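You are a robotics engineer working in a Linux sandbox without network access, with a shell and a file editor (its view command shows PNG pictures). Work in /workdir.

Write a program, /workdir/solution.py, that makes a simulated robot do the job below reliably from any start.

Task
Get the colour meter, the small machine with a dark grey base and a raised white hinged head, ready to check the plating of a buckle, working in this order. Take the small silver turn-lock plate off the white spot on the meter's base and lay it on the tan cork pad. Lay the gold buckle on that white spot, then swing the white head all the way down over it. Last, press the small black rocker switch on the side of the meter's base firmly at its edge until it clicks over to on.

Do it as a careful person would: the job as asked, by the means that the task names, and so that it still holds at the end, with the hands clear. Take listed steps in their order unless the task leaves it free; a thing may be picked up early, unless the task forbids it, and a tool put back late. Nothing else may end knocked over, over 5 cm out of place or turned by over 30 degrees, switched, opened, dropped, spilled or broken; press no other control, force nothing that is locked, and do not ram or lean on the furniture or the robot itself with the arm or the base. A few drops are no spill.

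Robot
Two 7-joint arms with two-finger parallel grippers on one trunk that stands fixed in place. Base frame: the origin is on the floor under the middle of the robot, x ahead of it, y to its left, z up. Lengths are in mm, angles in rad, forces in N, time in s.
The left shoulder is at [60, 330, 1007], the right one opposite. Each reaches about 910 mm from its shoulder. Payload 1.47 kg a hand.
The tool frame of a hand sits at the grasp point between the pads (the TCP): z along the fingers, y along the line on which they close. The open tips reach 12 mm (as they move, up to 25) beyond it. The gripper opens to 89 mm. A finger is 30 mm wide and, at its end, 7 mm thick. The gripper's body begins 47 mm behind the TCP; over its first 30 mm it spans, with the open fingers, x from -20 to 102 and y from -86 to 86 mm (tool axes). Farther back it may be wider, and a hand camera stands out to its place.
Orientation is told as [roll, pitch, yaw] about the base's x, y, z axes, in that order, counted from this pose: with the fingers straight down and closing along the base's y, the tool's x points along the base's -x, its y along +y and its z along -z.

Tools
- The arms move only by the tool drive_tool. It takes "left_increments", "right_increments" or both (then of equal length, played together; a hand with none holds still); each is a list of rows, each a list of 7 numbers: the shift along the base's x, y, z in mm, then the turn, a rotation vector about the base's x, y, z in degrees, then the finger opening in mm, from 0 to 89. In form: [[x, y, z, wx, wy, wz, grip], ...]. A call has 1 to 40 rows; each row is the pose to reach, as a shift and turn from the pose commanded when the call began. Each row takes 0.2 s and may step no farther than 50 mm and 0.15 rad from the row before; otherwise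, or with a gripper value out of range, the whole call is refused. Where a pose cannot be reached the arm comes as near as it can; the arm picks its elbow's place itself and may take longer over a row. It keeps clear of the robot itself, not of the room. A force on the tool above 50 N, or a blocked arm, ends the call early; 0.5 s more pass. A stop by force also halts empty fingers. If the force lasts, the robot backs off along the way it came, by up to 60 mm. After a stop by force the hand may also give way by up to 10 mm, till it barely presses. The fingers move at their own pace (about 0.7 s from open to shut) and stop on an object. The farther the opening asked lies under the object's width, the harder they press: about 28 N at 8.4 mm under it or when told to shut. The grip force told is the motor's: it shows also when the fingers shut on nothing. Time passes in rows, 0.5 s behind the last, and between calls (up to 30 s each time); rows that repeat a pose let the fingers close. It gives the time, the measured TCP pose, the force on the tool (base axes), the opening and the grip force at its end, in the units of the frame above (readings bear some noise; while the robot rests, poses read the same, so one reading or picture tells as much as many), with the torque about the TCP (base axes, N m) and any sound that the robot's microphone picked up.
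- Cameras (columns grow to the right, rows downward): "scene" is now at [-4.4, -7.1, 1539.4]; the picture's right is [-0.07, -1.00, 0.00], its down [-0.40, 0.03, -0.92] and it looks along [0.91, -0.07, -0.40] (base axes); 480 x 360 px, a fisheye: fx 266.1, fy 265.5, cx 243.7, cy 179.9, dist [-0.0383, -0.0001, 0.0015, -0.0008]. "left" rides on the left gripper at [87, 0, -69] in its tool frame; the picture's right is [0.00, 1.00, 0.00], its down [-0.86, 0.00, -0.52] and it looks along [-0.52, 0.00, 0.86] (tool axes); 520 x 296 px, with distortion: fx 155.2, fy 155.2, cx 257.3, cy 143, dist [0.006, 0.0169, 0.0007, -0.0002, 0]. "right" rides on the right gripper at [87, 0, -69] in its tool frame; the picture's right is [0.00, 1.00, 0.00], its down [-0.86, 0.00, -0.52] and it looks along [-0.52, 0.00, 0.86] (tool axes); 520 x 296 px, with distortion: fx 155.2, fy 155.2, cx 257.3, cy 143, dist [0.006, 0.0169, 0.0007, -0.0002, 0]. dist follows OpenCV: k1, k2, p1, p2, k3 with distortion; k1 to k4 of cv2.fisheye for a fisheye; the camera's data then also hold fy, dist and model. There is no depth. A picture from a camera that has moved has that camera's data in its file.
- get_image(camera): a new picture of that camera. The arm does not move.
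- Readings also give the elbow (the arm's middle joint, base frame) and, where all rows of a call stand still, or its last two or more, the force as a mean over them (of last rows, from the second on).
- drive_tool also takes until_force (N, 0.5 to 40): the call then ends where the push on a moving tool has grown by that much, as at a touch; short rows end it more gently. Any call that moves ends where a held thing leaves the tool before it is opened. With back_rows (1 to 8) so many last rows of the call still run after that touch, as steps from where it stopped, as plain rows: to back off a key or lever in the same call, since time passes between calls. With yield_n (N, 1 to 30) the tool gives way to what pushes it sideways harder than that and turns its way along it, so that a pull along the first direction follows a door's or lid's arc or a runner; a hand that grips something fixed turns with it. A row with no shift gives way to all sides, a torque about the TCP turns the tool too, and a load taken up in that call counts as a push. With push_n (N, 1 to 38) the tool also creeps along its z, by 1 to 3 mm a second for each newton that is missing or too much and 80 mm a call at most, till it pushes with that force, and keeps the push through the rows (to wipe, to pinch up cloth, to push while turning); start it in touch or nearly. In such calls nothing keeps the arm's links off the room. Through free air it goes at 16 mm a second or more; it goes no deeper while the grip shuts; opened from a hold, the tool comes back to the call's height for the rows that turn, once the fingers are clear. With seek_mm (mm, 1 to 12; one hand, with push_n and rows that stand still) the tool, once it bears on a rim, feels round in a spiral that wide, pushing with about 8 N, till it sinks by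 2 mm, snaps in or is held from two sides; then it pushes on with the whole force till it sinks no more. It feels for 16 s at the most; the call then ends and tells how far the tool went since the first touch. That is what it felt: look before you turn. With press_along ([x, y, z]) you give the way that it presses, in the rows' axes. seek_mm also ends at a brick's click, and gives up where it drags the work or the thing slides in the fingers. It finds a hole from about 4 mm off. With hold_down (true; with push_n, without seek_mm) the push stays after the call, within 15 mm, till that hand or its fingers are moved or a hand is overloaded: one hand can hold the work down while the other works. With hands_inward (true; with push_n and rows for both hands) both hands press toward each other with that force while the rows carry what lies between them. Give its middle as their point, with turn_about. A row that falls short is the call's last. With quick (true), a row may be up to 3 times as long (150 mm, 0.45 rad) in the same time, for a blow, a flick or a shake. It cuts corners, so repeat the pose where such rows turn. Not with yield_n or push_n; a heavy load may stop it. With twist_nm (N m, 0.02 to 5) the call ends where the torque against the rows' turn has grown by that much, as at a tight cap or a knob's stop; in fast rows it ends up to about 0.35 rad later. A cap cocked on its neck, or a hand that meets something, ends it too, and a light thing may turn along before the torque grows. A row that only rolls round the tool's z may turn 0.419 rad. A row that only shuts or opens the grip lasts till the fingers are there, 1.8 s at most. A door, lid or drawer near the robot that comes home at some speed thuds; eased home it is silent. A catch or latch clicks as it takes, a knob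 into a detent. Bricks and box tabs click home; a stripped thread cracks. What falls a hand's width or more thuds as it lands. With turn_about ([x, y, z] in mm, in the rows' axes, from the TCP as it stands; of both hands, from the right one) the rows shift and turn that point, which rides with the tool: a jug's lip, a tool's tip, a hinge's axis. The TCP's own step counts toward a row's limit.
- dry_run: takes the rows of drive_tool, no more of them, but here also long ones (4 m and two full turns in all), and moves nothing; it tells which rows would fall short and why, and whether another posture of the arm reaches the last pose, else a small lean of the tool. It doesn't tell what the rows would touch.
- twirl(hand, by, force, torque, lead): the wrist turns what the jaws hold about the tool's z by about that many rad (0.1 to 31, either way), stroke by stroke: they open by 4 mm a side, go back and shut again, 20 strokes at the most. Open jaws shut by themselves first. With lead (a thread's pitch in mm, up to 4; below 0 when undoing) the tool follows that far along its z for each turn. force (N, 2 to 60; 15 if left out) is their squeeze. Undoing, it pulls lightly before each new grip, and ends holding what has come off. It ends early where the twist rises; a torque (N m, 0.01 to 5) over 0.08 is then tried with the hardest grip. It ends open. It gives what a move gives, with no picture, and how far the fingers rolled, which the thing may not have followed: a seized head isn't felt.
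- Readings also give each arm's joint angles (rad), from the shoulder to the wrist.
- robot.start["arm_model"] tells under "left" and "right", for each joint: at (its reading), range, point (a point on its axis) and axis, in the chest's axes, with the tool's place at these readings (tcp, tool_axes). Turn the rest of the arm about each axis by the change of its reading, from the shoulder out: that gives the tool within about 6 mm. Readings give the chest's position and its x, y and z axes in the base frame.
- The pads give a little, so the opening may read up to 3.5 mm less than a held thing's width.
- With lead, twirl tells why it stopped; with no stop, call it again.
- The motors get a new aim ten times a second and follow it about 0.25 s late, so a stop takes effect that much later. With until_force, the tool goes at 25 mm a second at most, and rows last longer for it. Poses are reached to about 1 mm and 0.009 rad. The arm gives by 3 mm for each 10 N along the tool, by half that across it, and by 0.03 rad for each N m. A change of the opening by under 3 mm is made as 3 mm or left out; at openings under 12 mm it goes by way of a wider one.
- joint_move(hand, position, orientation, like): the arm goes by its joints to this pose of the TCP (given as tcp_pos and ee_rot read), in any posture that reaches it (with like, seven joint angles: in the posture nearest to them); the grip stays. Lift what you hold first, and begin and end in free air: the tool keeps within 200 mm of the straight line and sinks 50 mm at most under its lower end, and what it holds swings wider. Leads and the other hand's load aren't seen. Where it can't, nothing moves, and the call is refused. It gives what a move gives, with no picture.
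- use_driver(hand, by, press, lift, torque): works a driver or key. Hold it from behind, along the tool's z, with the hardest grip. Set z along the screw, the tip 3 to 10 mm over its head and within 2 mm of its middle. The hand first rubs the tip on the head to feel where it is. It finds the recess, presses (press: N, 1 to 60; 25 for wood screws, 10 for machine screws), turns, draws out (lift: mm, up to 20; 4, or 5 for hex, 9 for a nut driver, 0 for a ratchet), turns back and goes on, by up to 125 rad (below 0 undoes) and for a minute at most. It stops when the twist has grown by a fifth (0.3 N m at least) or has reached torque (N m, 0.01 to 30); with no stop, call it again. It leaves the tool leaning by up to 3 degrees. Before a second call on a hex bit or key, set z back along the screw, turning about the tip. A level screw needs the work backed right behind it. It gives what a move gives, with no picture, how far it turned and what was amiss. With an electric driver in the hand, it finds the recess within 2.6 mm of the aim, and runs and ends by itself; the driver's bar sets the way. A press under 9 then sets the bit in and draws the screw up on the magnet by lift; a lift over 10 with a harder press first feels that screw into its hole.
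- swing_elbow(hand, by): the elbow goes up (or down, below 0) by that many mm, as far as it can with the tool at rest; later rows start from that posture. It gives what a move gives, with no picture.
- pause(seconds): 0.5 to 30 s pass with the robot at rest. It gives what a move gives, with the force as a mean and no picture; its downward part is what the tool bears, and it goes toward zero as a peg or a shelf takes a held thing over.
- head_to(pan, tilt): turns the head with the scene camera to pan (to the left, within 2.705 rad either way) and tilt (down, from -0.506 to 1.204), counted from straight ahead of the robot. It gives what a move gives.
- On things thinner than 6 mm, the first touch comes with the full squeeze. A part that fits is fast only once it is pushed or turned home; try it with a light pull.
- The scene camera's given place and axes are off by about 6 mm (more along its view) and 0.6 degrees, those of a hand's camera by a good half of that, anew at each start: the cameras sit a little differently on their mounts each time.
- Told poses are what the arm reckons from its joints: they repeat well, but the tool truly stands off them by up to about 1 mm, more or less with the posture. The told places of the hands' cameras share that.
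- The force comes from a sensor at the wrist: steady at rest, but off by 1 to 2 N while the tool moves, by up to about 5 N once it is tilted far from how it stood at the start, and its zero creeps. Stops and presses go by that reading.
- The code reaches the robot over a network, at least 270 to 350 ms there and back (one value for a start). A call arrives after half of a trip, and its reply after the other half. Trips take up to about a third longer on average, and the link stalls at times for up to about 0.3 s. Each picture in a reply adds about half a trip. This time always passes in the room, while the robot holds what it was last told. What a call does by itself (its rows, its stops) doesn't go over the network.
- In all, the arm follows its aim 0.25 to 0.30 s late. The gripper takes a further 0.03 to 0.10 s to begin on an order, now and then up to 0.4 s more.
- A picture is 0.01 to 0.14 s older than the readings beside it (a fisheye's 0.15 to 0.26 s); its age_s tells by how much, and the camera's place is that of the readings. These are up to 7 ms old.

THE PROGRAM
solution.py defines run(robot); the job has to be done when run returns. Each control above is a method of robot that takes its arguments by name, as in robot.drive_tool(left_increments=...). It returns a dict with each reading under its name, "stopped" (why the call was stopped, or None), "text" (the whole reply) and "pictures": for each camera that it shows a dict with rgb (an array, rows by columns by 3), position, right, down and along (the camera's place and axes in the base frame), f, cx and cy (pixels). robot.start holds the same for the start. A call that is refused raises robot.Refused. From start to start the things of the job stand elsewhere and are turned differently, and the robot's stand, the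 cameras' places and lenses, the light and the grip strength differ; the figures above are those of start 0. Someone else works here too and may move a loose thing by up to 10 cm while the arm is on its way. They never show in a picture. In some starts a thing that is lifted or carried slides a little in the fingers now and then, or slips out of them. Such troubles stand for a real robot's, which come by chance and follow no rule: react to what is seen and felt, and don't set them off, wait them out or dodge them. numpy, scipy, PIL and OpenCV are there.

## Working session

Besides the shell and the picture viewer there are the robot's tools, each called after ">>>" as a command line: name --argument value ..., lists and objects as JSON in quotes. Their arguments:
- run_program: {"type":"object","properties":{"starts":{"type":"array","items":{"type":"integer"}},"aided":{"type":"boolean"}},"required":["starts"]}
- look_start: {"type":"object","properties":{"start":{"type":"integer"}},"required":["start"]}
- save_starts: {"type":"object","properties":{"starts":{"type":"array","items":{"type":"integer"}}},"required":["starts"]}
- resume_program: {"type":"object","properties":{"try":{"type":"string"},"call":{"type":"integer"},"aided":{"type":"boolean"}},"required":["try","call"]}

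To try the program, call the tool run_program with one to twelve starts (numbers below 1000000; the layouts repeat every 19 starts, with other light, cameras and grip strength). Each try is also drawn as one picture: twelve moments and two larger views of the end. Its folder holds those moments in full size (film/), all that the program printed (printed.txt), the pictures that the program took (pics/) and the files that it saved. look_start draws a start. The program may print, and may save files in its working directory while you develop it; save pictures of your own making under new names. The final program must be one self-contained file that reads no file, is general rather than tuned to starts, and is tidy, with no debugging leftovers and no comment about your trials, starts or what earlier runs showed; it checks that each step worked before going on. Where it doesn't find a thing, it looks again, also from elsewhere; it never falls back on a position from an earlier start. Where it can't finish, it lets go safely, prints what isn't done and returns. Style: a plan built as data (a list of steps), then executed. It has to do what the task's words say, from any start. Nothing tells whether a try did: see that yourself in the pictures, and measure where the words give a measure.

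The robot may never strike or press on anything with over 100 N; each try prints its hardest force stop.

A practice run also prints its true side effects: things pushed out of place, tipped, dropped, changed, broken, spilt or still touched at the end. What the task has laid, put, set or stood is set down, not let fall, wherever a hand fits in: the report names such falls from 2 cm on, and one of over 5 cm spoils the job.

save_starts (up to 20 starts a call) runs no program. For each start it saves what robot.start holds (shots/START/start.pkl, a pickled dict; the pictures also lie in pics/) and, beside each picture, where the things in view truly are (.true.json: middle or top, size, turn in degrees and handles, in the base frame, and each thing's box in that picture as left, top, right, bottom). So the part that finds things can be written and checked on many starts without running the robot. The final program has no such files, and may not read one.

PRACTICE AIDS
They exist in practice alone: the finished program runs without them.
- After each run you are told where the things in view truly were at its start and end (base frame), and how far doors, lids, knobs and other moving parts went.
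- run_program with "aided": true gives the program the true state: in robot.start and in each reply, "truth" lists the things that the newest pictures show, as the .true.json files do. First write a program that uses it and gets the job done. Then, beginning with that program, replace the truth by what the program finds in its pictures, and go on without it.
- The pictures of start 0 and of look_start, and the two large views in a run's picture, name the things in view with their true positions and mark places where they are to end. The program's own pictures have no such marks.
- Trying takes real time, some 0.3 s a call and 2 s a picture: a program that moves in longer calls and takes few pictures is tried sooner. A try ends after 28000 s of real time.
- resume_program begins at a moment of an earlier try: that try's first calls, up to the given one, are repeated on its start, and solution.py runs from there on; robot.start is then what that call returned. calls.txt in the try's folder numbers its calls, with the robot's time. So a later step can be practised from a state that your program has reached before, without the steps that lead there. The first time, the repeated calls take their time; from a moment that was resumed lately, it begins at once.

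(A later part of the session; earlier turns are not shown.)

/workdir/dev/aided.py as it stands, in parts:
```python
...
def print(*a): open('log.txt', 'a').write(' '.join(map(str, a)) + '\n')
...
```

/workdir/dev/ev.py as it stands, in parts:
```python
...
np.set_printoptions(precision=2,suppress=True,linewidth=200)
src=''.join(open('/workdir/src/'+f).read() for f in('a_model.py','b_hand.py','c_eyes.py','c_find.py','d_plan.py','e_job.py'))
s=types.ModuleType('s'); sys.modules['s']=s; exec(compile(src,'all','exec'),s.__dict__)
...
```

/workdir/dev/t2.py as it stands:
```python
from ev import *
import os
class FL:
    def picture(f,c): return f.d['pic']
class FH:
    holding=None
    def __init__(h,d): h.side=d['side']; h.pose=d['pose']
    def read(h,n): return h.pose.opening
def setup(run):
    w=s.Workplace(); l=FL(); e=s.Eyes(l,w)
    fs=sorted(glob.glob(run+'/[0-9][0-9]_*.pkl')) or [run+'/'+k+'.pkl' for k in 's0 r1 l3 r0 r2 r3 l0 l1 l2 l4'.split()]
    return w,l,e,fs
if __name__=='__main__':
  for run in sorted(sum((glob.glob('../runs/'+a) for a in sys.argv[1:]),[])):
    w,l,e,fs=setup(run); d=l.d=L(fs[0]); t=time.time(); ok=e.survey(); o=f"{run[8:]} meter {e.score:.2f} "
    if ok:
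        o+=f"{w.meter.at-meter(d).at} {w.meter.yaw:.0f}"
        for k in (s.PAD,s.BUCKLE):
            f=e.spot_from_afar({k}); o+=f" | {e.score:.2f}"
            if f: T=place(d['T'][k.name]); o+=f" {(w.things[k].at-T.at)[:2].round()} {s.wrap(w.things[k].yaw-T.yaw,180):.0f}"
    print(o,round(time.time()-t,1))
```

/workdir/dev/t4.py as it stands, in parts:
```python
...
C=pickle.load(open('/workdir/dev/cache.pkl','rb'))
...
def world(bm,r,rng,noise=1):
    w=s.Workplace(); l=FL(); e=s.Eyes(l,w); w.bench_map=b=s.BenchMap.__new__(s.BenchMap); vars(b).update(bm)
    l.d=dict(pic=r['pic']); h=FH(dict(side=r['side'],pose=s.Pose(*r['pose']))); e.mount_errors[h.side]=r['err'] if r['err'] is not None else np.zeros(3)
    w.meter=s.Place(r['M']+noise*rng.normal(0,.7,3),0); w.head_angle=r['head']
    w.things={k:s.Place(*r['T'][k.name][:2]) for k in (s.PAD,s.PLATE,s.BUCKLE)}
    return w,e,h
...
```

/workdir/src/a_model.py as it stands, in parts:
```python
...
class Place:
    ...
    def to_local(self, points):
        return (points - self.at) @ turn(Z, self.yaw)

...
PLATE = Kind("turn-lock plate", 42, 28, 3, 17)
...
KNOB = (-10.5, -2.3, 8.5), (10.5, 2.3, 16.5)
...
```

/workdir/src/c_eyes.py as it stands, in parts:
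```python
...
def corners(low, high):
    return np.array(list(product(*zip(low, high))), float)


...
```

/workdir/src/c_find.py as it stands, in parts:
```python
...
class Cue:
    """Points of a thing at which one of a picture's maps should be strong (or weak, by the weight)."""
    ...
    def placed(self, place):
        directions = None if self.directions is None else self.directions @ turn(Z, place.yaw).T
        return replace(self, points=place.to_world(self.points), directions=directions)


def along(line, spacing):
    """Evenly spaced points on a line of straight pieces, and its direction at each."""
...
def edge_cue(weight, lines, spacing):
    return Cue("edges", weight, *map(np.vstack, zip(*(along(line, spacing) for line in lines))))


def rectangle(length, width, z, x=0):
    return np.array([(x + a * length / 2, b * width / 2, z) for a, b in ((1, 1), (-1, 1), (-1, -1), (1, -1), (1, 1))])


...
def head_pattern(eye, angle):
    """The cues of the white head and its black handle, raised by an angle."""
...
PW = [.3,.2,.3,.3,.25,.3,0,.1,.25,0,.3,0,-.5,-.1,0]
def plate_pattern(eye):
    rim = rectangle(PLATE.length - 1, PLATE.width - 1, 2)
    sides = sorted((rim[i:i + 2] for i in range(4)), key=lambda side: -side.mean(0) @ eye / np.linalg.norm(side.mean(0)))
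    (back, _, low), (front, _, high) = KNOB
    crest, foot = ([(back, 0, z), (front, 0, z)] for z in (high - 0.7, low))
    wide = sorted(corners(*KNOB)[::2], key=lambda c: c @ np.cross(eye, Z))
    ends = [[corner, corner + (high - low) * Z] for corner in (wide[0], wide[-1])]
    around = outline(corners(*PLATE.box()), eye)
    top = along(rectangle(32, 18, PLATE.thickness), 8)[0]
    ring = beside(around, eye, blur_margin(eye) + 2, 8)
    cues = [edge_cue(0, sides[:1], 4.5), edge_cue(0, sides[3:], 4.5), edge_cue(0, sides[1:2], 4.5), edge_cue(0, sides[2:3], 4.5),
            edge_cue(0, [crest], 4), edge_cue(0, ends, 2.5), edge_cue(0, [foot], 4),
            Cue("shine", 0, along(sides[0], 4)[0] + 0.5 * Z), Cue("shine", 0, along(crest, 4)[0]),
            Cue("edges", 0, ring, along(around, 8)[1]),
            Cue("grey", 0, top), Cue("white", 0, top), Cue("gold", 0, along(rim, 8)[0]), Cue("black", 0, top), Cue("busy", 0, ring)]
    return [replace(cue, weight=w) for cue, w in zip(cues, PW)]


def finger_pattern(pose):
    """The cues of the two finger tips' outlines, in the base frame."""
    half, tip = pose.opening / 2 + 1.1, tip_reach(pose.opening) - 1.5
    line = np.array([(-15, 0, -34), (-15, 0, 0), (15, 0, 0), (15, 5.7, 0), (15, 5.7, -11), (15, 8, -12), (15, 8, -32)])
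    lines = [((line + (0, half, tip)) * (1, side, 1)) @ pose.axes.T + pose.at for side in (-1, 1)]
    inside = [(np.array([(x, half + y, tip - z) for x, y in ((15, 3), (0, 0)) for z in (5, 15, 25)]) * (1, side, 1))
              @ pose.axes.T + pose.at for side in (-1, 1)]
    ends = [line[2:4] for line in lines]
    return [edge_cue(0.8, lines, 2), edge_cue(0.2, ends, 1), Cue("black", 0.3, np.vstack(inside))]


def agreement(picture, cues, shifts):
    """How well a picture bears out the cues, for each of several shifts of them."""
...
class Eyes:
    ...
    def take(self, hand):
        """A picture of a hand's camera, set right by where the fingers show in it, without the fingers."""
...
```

View /workdir/pics/z.png

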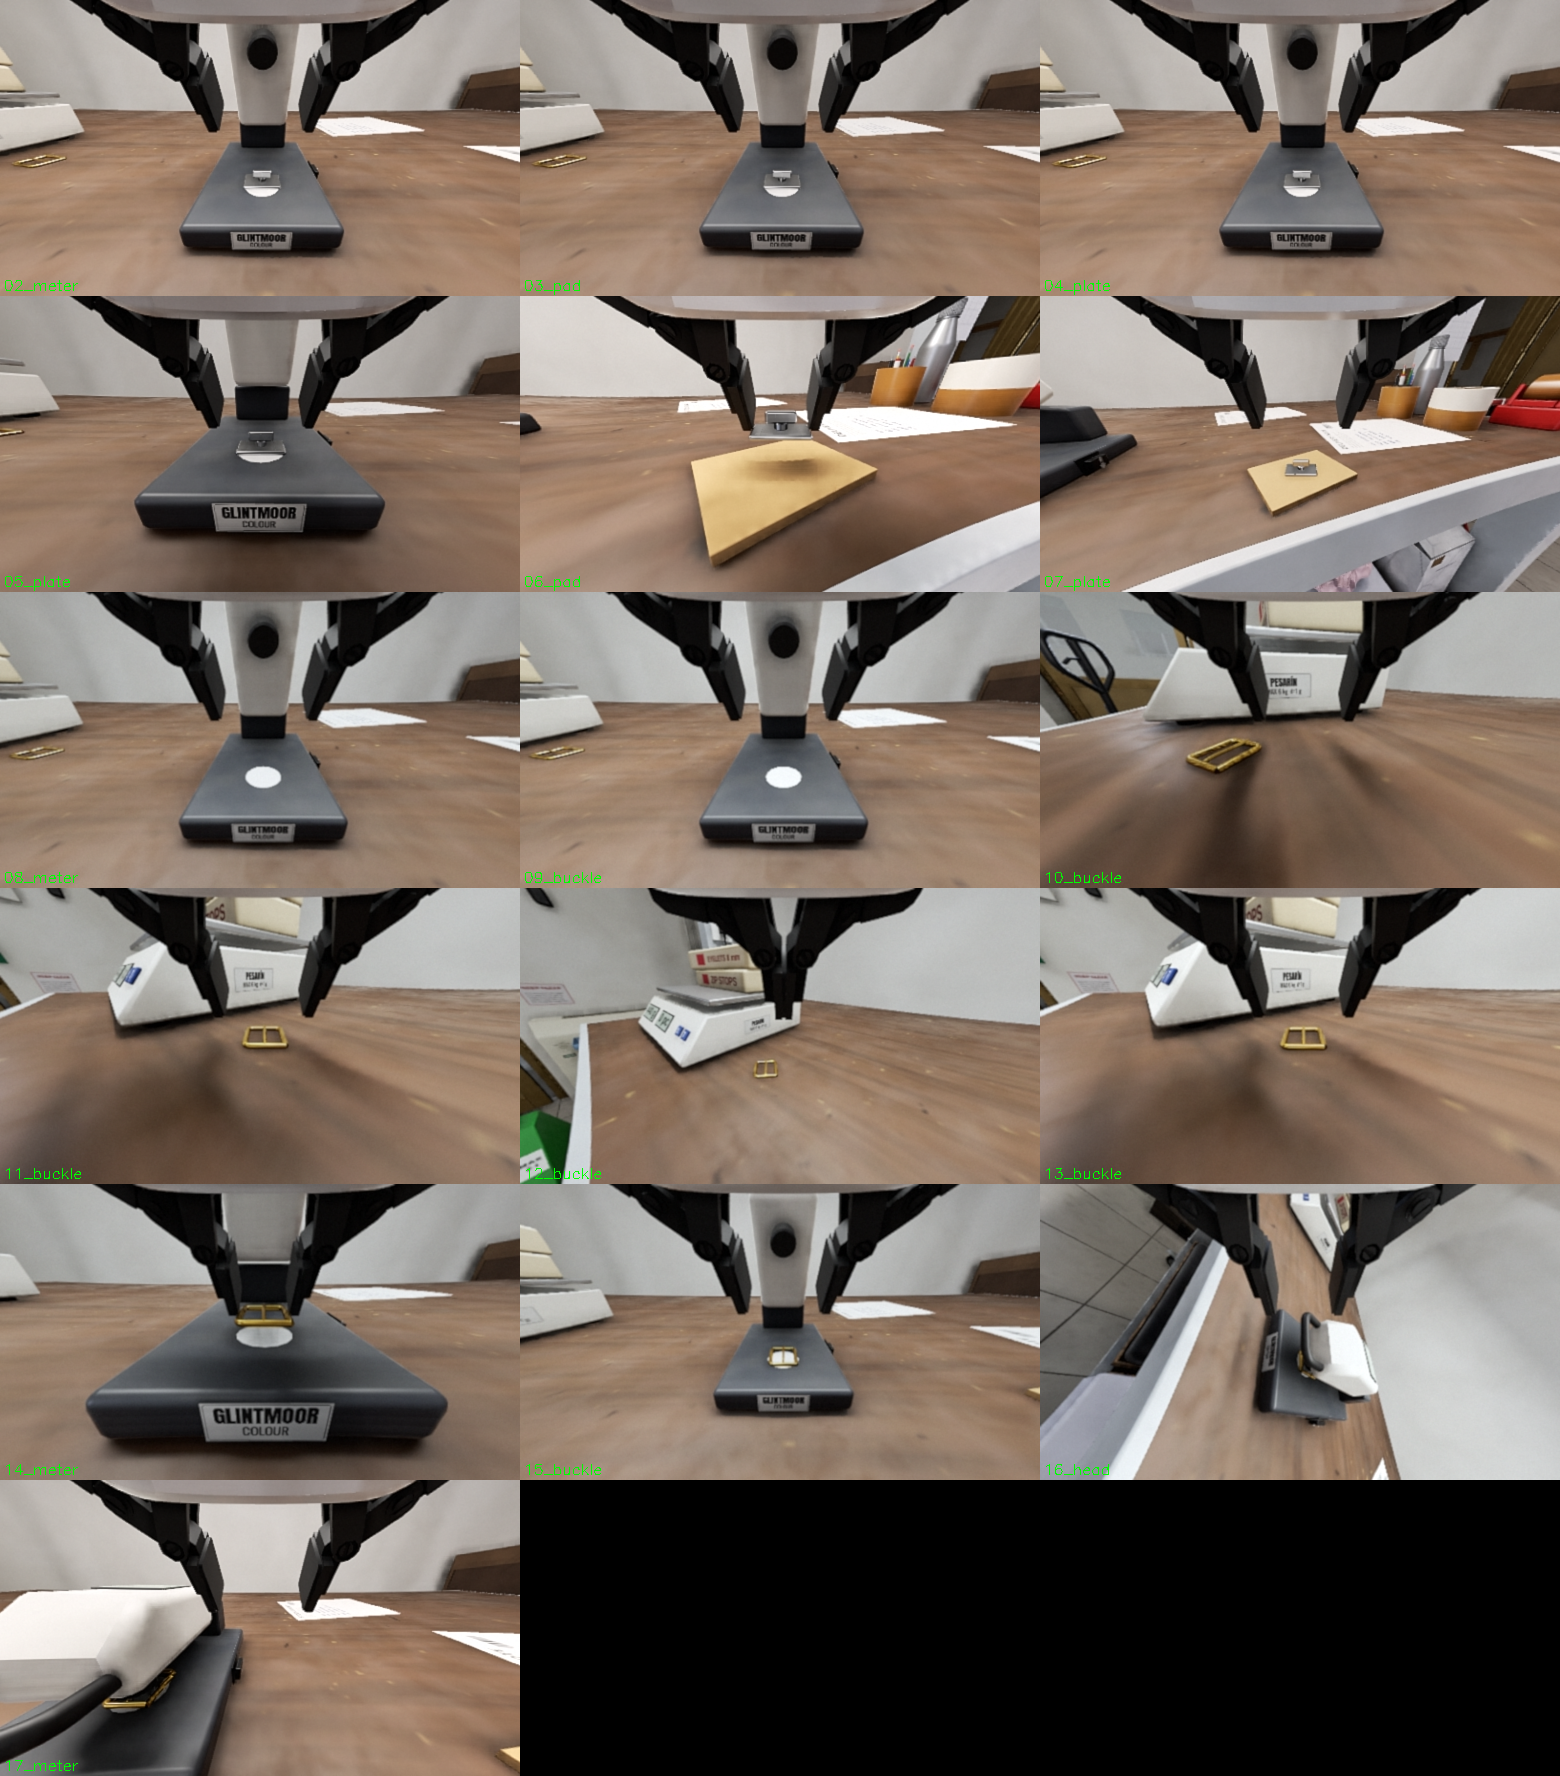

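```bash
cd /workdir/src; python - <<'EOF'
p='c_find.py'; t=open(p).read()
old=t[t.index("PW = "):t.index("def finger_pattern")]
new='''def plate_pattern(eye):
    """The cues of the plate's four sides, nearest first, and of its knob; its near rim and crest shine."""
    rim = rectangle(PLATE.length - 1, PLATE.width - 1, 2)
    sides = sorted((rim[i:i + 2] for i in range(4)), key=lambda side: -side.mean(0) @ eye / np.linalg.norm(side.mean(0)))
    (back, _, low), (front, _, high) = KNOB
    crest = [(back, 0, high - 0.7), (front, 0, high - 0.7)]
    feet = sorted(corners(*KNOB)[::2], key=lambda corner: corner @ np.cross(eye, Z))
    ends = [[corner, corner + (high - low) * Z] for corner in (feet[0], feet[-1])]
    top = along(rectangle(32, 18, PLATE.thickness), 8)[0]
    return [*(edge_cue(weight, [side], 4.5) for weight, side in zip((0.3, 0.3, 0.3, 0.2), sides)),
            edge_cue(0.3, [crest], 4), edge_cue(0.25, ends, 2.5),
            Cue("shine", 0.1, along(sides[0], 4)[0] + 0.5 * Z), Cue("shine", 0.25, along(crest, 4)[0]),
            Cue("grey", 0.3, top), Cue("white", 0.1, top), Cue("black", -0.1, top), Cue("gold", -0.3, along(rim, 8)[0])]


'''
t=t.replace(old,new); open(p,'w').write(t)
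EOF
cd ../dev; grep -B1 -A3 "uf=4.5" ../runs/013_start19/trace.txt | sed 's/q=\[[^]]*\]//' | cut -c1-220; cat > t5.py <<'EOF'
from t4 import *
def job(c):
    run,bm,R=c; rng=np.random.default_rng(0); out=[]
    for r in R:
        w,e,h=world(bm,r,rng); tag=r['f'].split('_')[-1][:-4]
        if tag not in('meter','head','start19/r1','start20/r2'): continue
        P=e.take(h); m=w.meter
        A=np.arange(0,70,1.); S=[s.agreement(P,[c.placed(m) for c in s.head_pattern(m.to_local(P.eye),a)],np.zeros((1,3)))[0] for a in A]
        out.append(f"{r['f']} true {r['head']} est {A[np.argmax(S)]} sc {max(S):.2f} eye {m.to_local(P.eye).round()}")
    return out
if __name__=='__main__':
    for o in sum(Pool(2).map(job,C[10:],1),[]): print(o)
EOF
python t5.py
```

```text
120.3 drive_tool right n=6 uf=3 p=[774.3, -63.4, 1032.1] r=[0.783, -0.003, -0.787] F=[1.0, 2.8, 0.6] w=0.0   
123.7 drive_tool right n=20 uf=4.5 p=[775.5, -55.0, 1033.4] r=[0.794, 0.002, -0.787] F=[1.8, 2.7, 2.6] w=0.0   stopped in row 13 (right hand): the force on the tool changed by as much as was asked; the commanded pose now
125.0 drive_tool right n=1 uf= p=[774.3, -64.4, 1029.3] r=[0.782, 0.002, -0.788] F=[1.0, 2.3, 0.5] w=0.0   
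126.5 drive_tool right n=3 uf= p=[775.0, -74.4, 1056.7] r=[0.784, 0.003, -0.787] F=[0.9, 2.3, 1.0] w=0.0   
129.8 drive_tool right n=11 uf= p=[735.6, -52.9, 1119.4] r=[-0.007, -0.607, 0.009] F=[0.0, 1.7, 0.7] w=60.4   
013_start19/02_meter.pkl true 64.5 est 68.0 sc 0.33 eye [-154.   -2.  107.]
013_start19/08_meter.pkl true 64.3 est 68.0 sc 0.34 eye [-152.   -2.  109.]
013_start19/12_meter.pkl true 64.3 est 1.0 sc 0.11 eye [-106.   -2.   46.]
013_start19/14_head.pkl true 1.9 est 1.0 sc 0.65 eye [-187.  -83.  123.]
013_start19/15_meter.pkl true 1.9 est 1.0 sc 0.36 eye [-110. -104.  100.]
013_start19/16_meter.pkl true 1.9 est 1.0 sc 0.37 eye [-110. -106.  101.]
013_start20/02_meter.pkl true 64.5 est 14.0 sc 0.22 eye [-155.   -0.  109.]
013_start20/08_meter.pkl true 64.3 est 14.0 sc 0.23 eye [-153.   -1.  106.]
013_start20/14_meter.pkl true 64.3 est 0.0 sc 0.13 eye [-108.    2.   44.]
013_start20/16_head.pkl true 2.0 est 1.0 sc 0.66 eye [-189.  -87.  123.]
013_start20/17_meter.pkl true 2.0 est 2.0 sc 0.34 eye [-108. -104.  100.]
013_start21/02_meter.pkl true 64.5 est 69.0 sc 0.25 eye [-161.    3.  110.]
013_start21/08_meter.pkl true 64.3 est 68.0 sc 0.29 eye [-151.   -3.  108.]
013_start21/11_meter.pkl true 64.3 est 6.0 sc 0.08 eye [-83.  67.  47.]
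013_start21/13_head.pkl true 2.0 est 1.0 sc 0.63 eye [-188.  -83.  127.]
013_start21/14_meter.pkl true 2.0 est 0.0 sc 0.46 eye [-115. -100.  104.]
013_start22/02_meter.pkl true 64.5 est 69.0 sc 0.30 eye [-160.    1.  108.]
013_start22/08_meter.pkl true 64.3 est 68.0 sc 0.34 eye [-154.    1.  106.]
013_start22/11_meter.pkl true 64.3 est 3.0 sc 0.09 eye [-109.   -0.   44.]
013_start22/13_head.pkl true 1.9 est 1.0 sc 0.50 eye [-189.  -88.  123.]
013_start22/14_meter.pkl true 1.9 est 0.0 sc 0.45 eye [-115. -100.  101.]
013_start23/02_meter.pkl true 64.5 est 69.0 sc 0.30 eye [-158.   -3.  107.]
013_start23/08_meter.pkl true 64.3 est 69.0 sc 0.35 eye [-164.    1.  108.]
013_start23/11_meter.pkl true 64.3 est 6.0 sc 0.09 eye [-103.   63.   32.]
013_start23/13_head.pkl true 1.9 est 1.0 sc 0.54 eye [-195.  -94.  126.]
013_start23/14_meter.pkl true 1.9 est 1.0 sc 0.43 eye [-113. -106.  102.]
013_start24/02_meter.pkl true 64.5 est 68.0 sc 0.30 eye [-155.    2.  109.]
013_start24/08_meter.pkl true 64.3 est 69.0 sc 0.25 eye [-161.    3.  110.]
013_start24/11_meter.pkl true 64.3 est 7.0 sc 0.12 eye [-98.  62.  49.]
013_start24/13_head.pkl true 1.9 est 1.0 sc 0.44 eye [-197.  -88.  125.]
013_start24/14_meter.pkl true 1.9 est 1.0 sc 0.42 eye [-109. -100.  102.]
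013_start25/02_meter.pkl true 64.5 est 68.0 sc 0.33 eye [-154.    1.  107.]
013_start25/08_meter.pkl true 64.3 est 64.0 sc 0.27 eye [-162.    1.  111.]
013_start25/11_meter.pkl true 64.3 est 58.0 sc 0.09 eye [-118.    2.   49.]
013_start25/13_head.pkl true 1.9 est 1.0 sc 0.62 eye [-197.  -89.  129.]
013_start25/14_meter.pkl true 1.9 est 3.0 sc 0.35 eye [-109. -102.  102.]
013_start26/02_meter.pkl true 64.5 est 13.0 sc 0.21 eye [-147.  -37.  108.]
013_start26/08_meter.pkl true 64.3 est 69.0 sc 0.33 eye [-158.   -3.  110.]
013_start26/11_meter.pkl true 64.3 est 7.0 sc 0.12 eye [-98.  54.  46.]
013_start26/13_head.pkl true 2.0 est 0.0 sc 0.59 eye [-192.  -88.  129.]
013_start26/14_meter.pkl true 2.0 est 2.0 sc 0.39 eye [-106. -100.  101.]
014_start29/07_meter.pkl true 64.1 est 3.0 sc 0.23 eye [-126.   41.   32.]
014_start29/12_meter.pkl true 63.8 est 2.0 sc 0.17 eye [-164. -120.   44.]
014_start29/18_meter.pkl true 63.8 est 0.0 sc 0.11 eye [-114.   11.   42.]
014_start30/07_meter.pkl true 64.3 est 59.0 sc 0.17 eye [-125.   15.   42.]
014_start30/12_meter.pkl true 64.0 est 57.0 sc 0.11 eye [-136. -121.   42.]
014_start30/18_meter.pkl true 64.0 est 0.0 sc 0.21 eye [-109.   20.   35.]
014_start32/09_meter.pkl true 63.8 est 1.0 sc 0.13 eye [-112.    6.   47.]
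014_start32/14_meter.pkl true 63.6 est 1.0 sc 0.20 eye [-154. -119.   42.]
014_start32/20_meter.pkl true 63.6 est 4.0 sc 0.16 eye [-115.   15.   49.]
```

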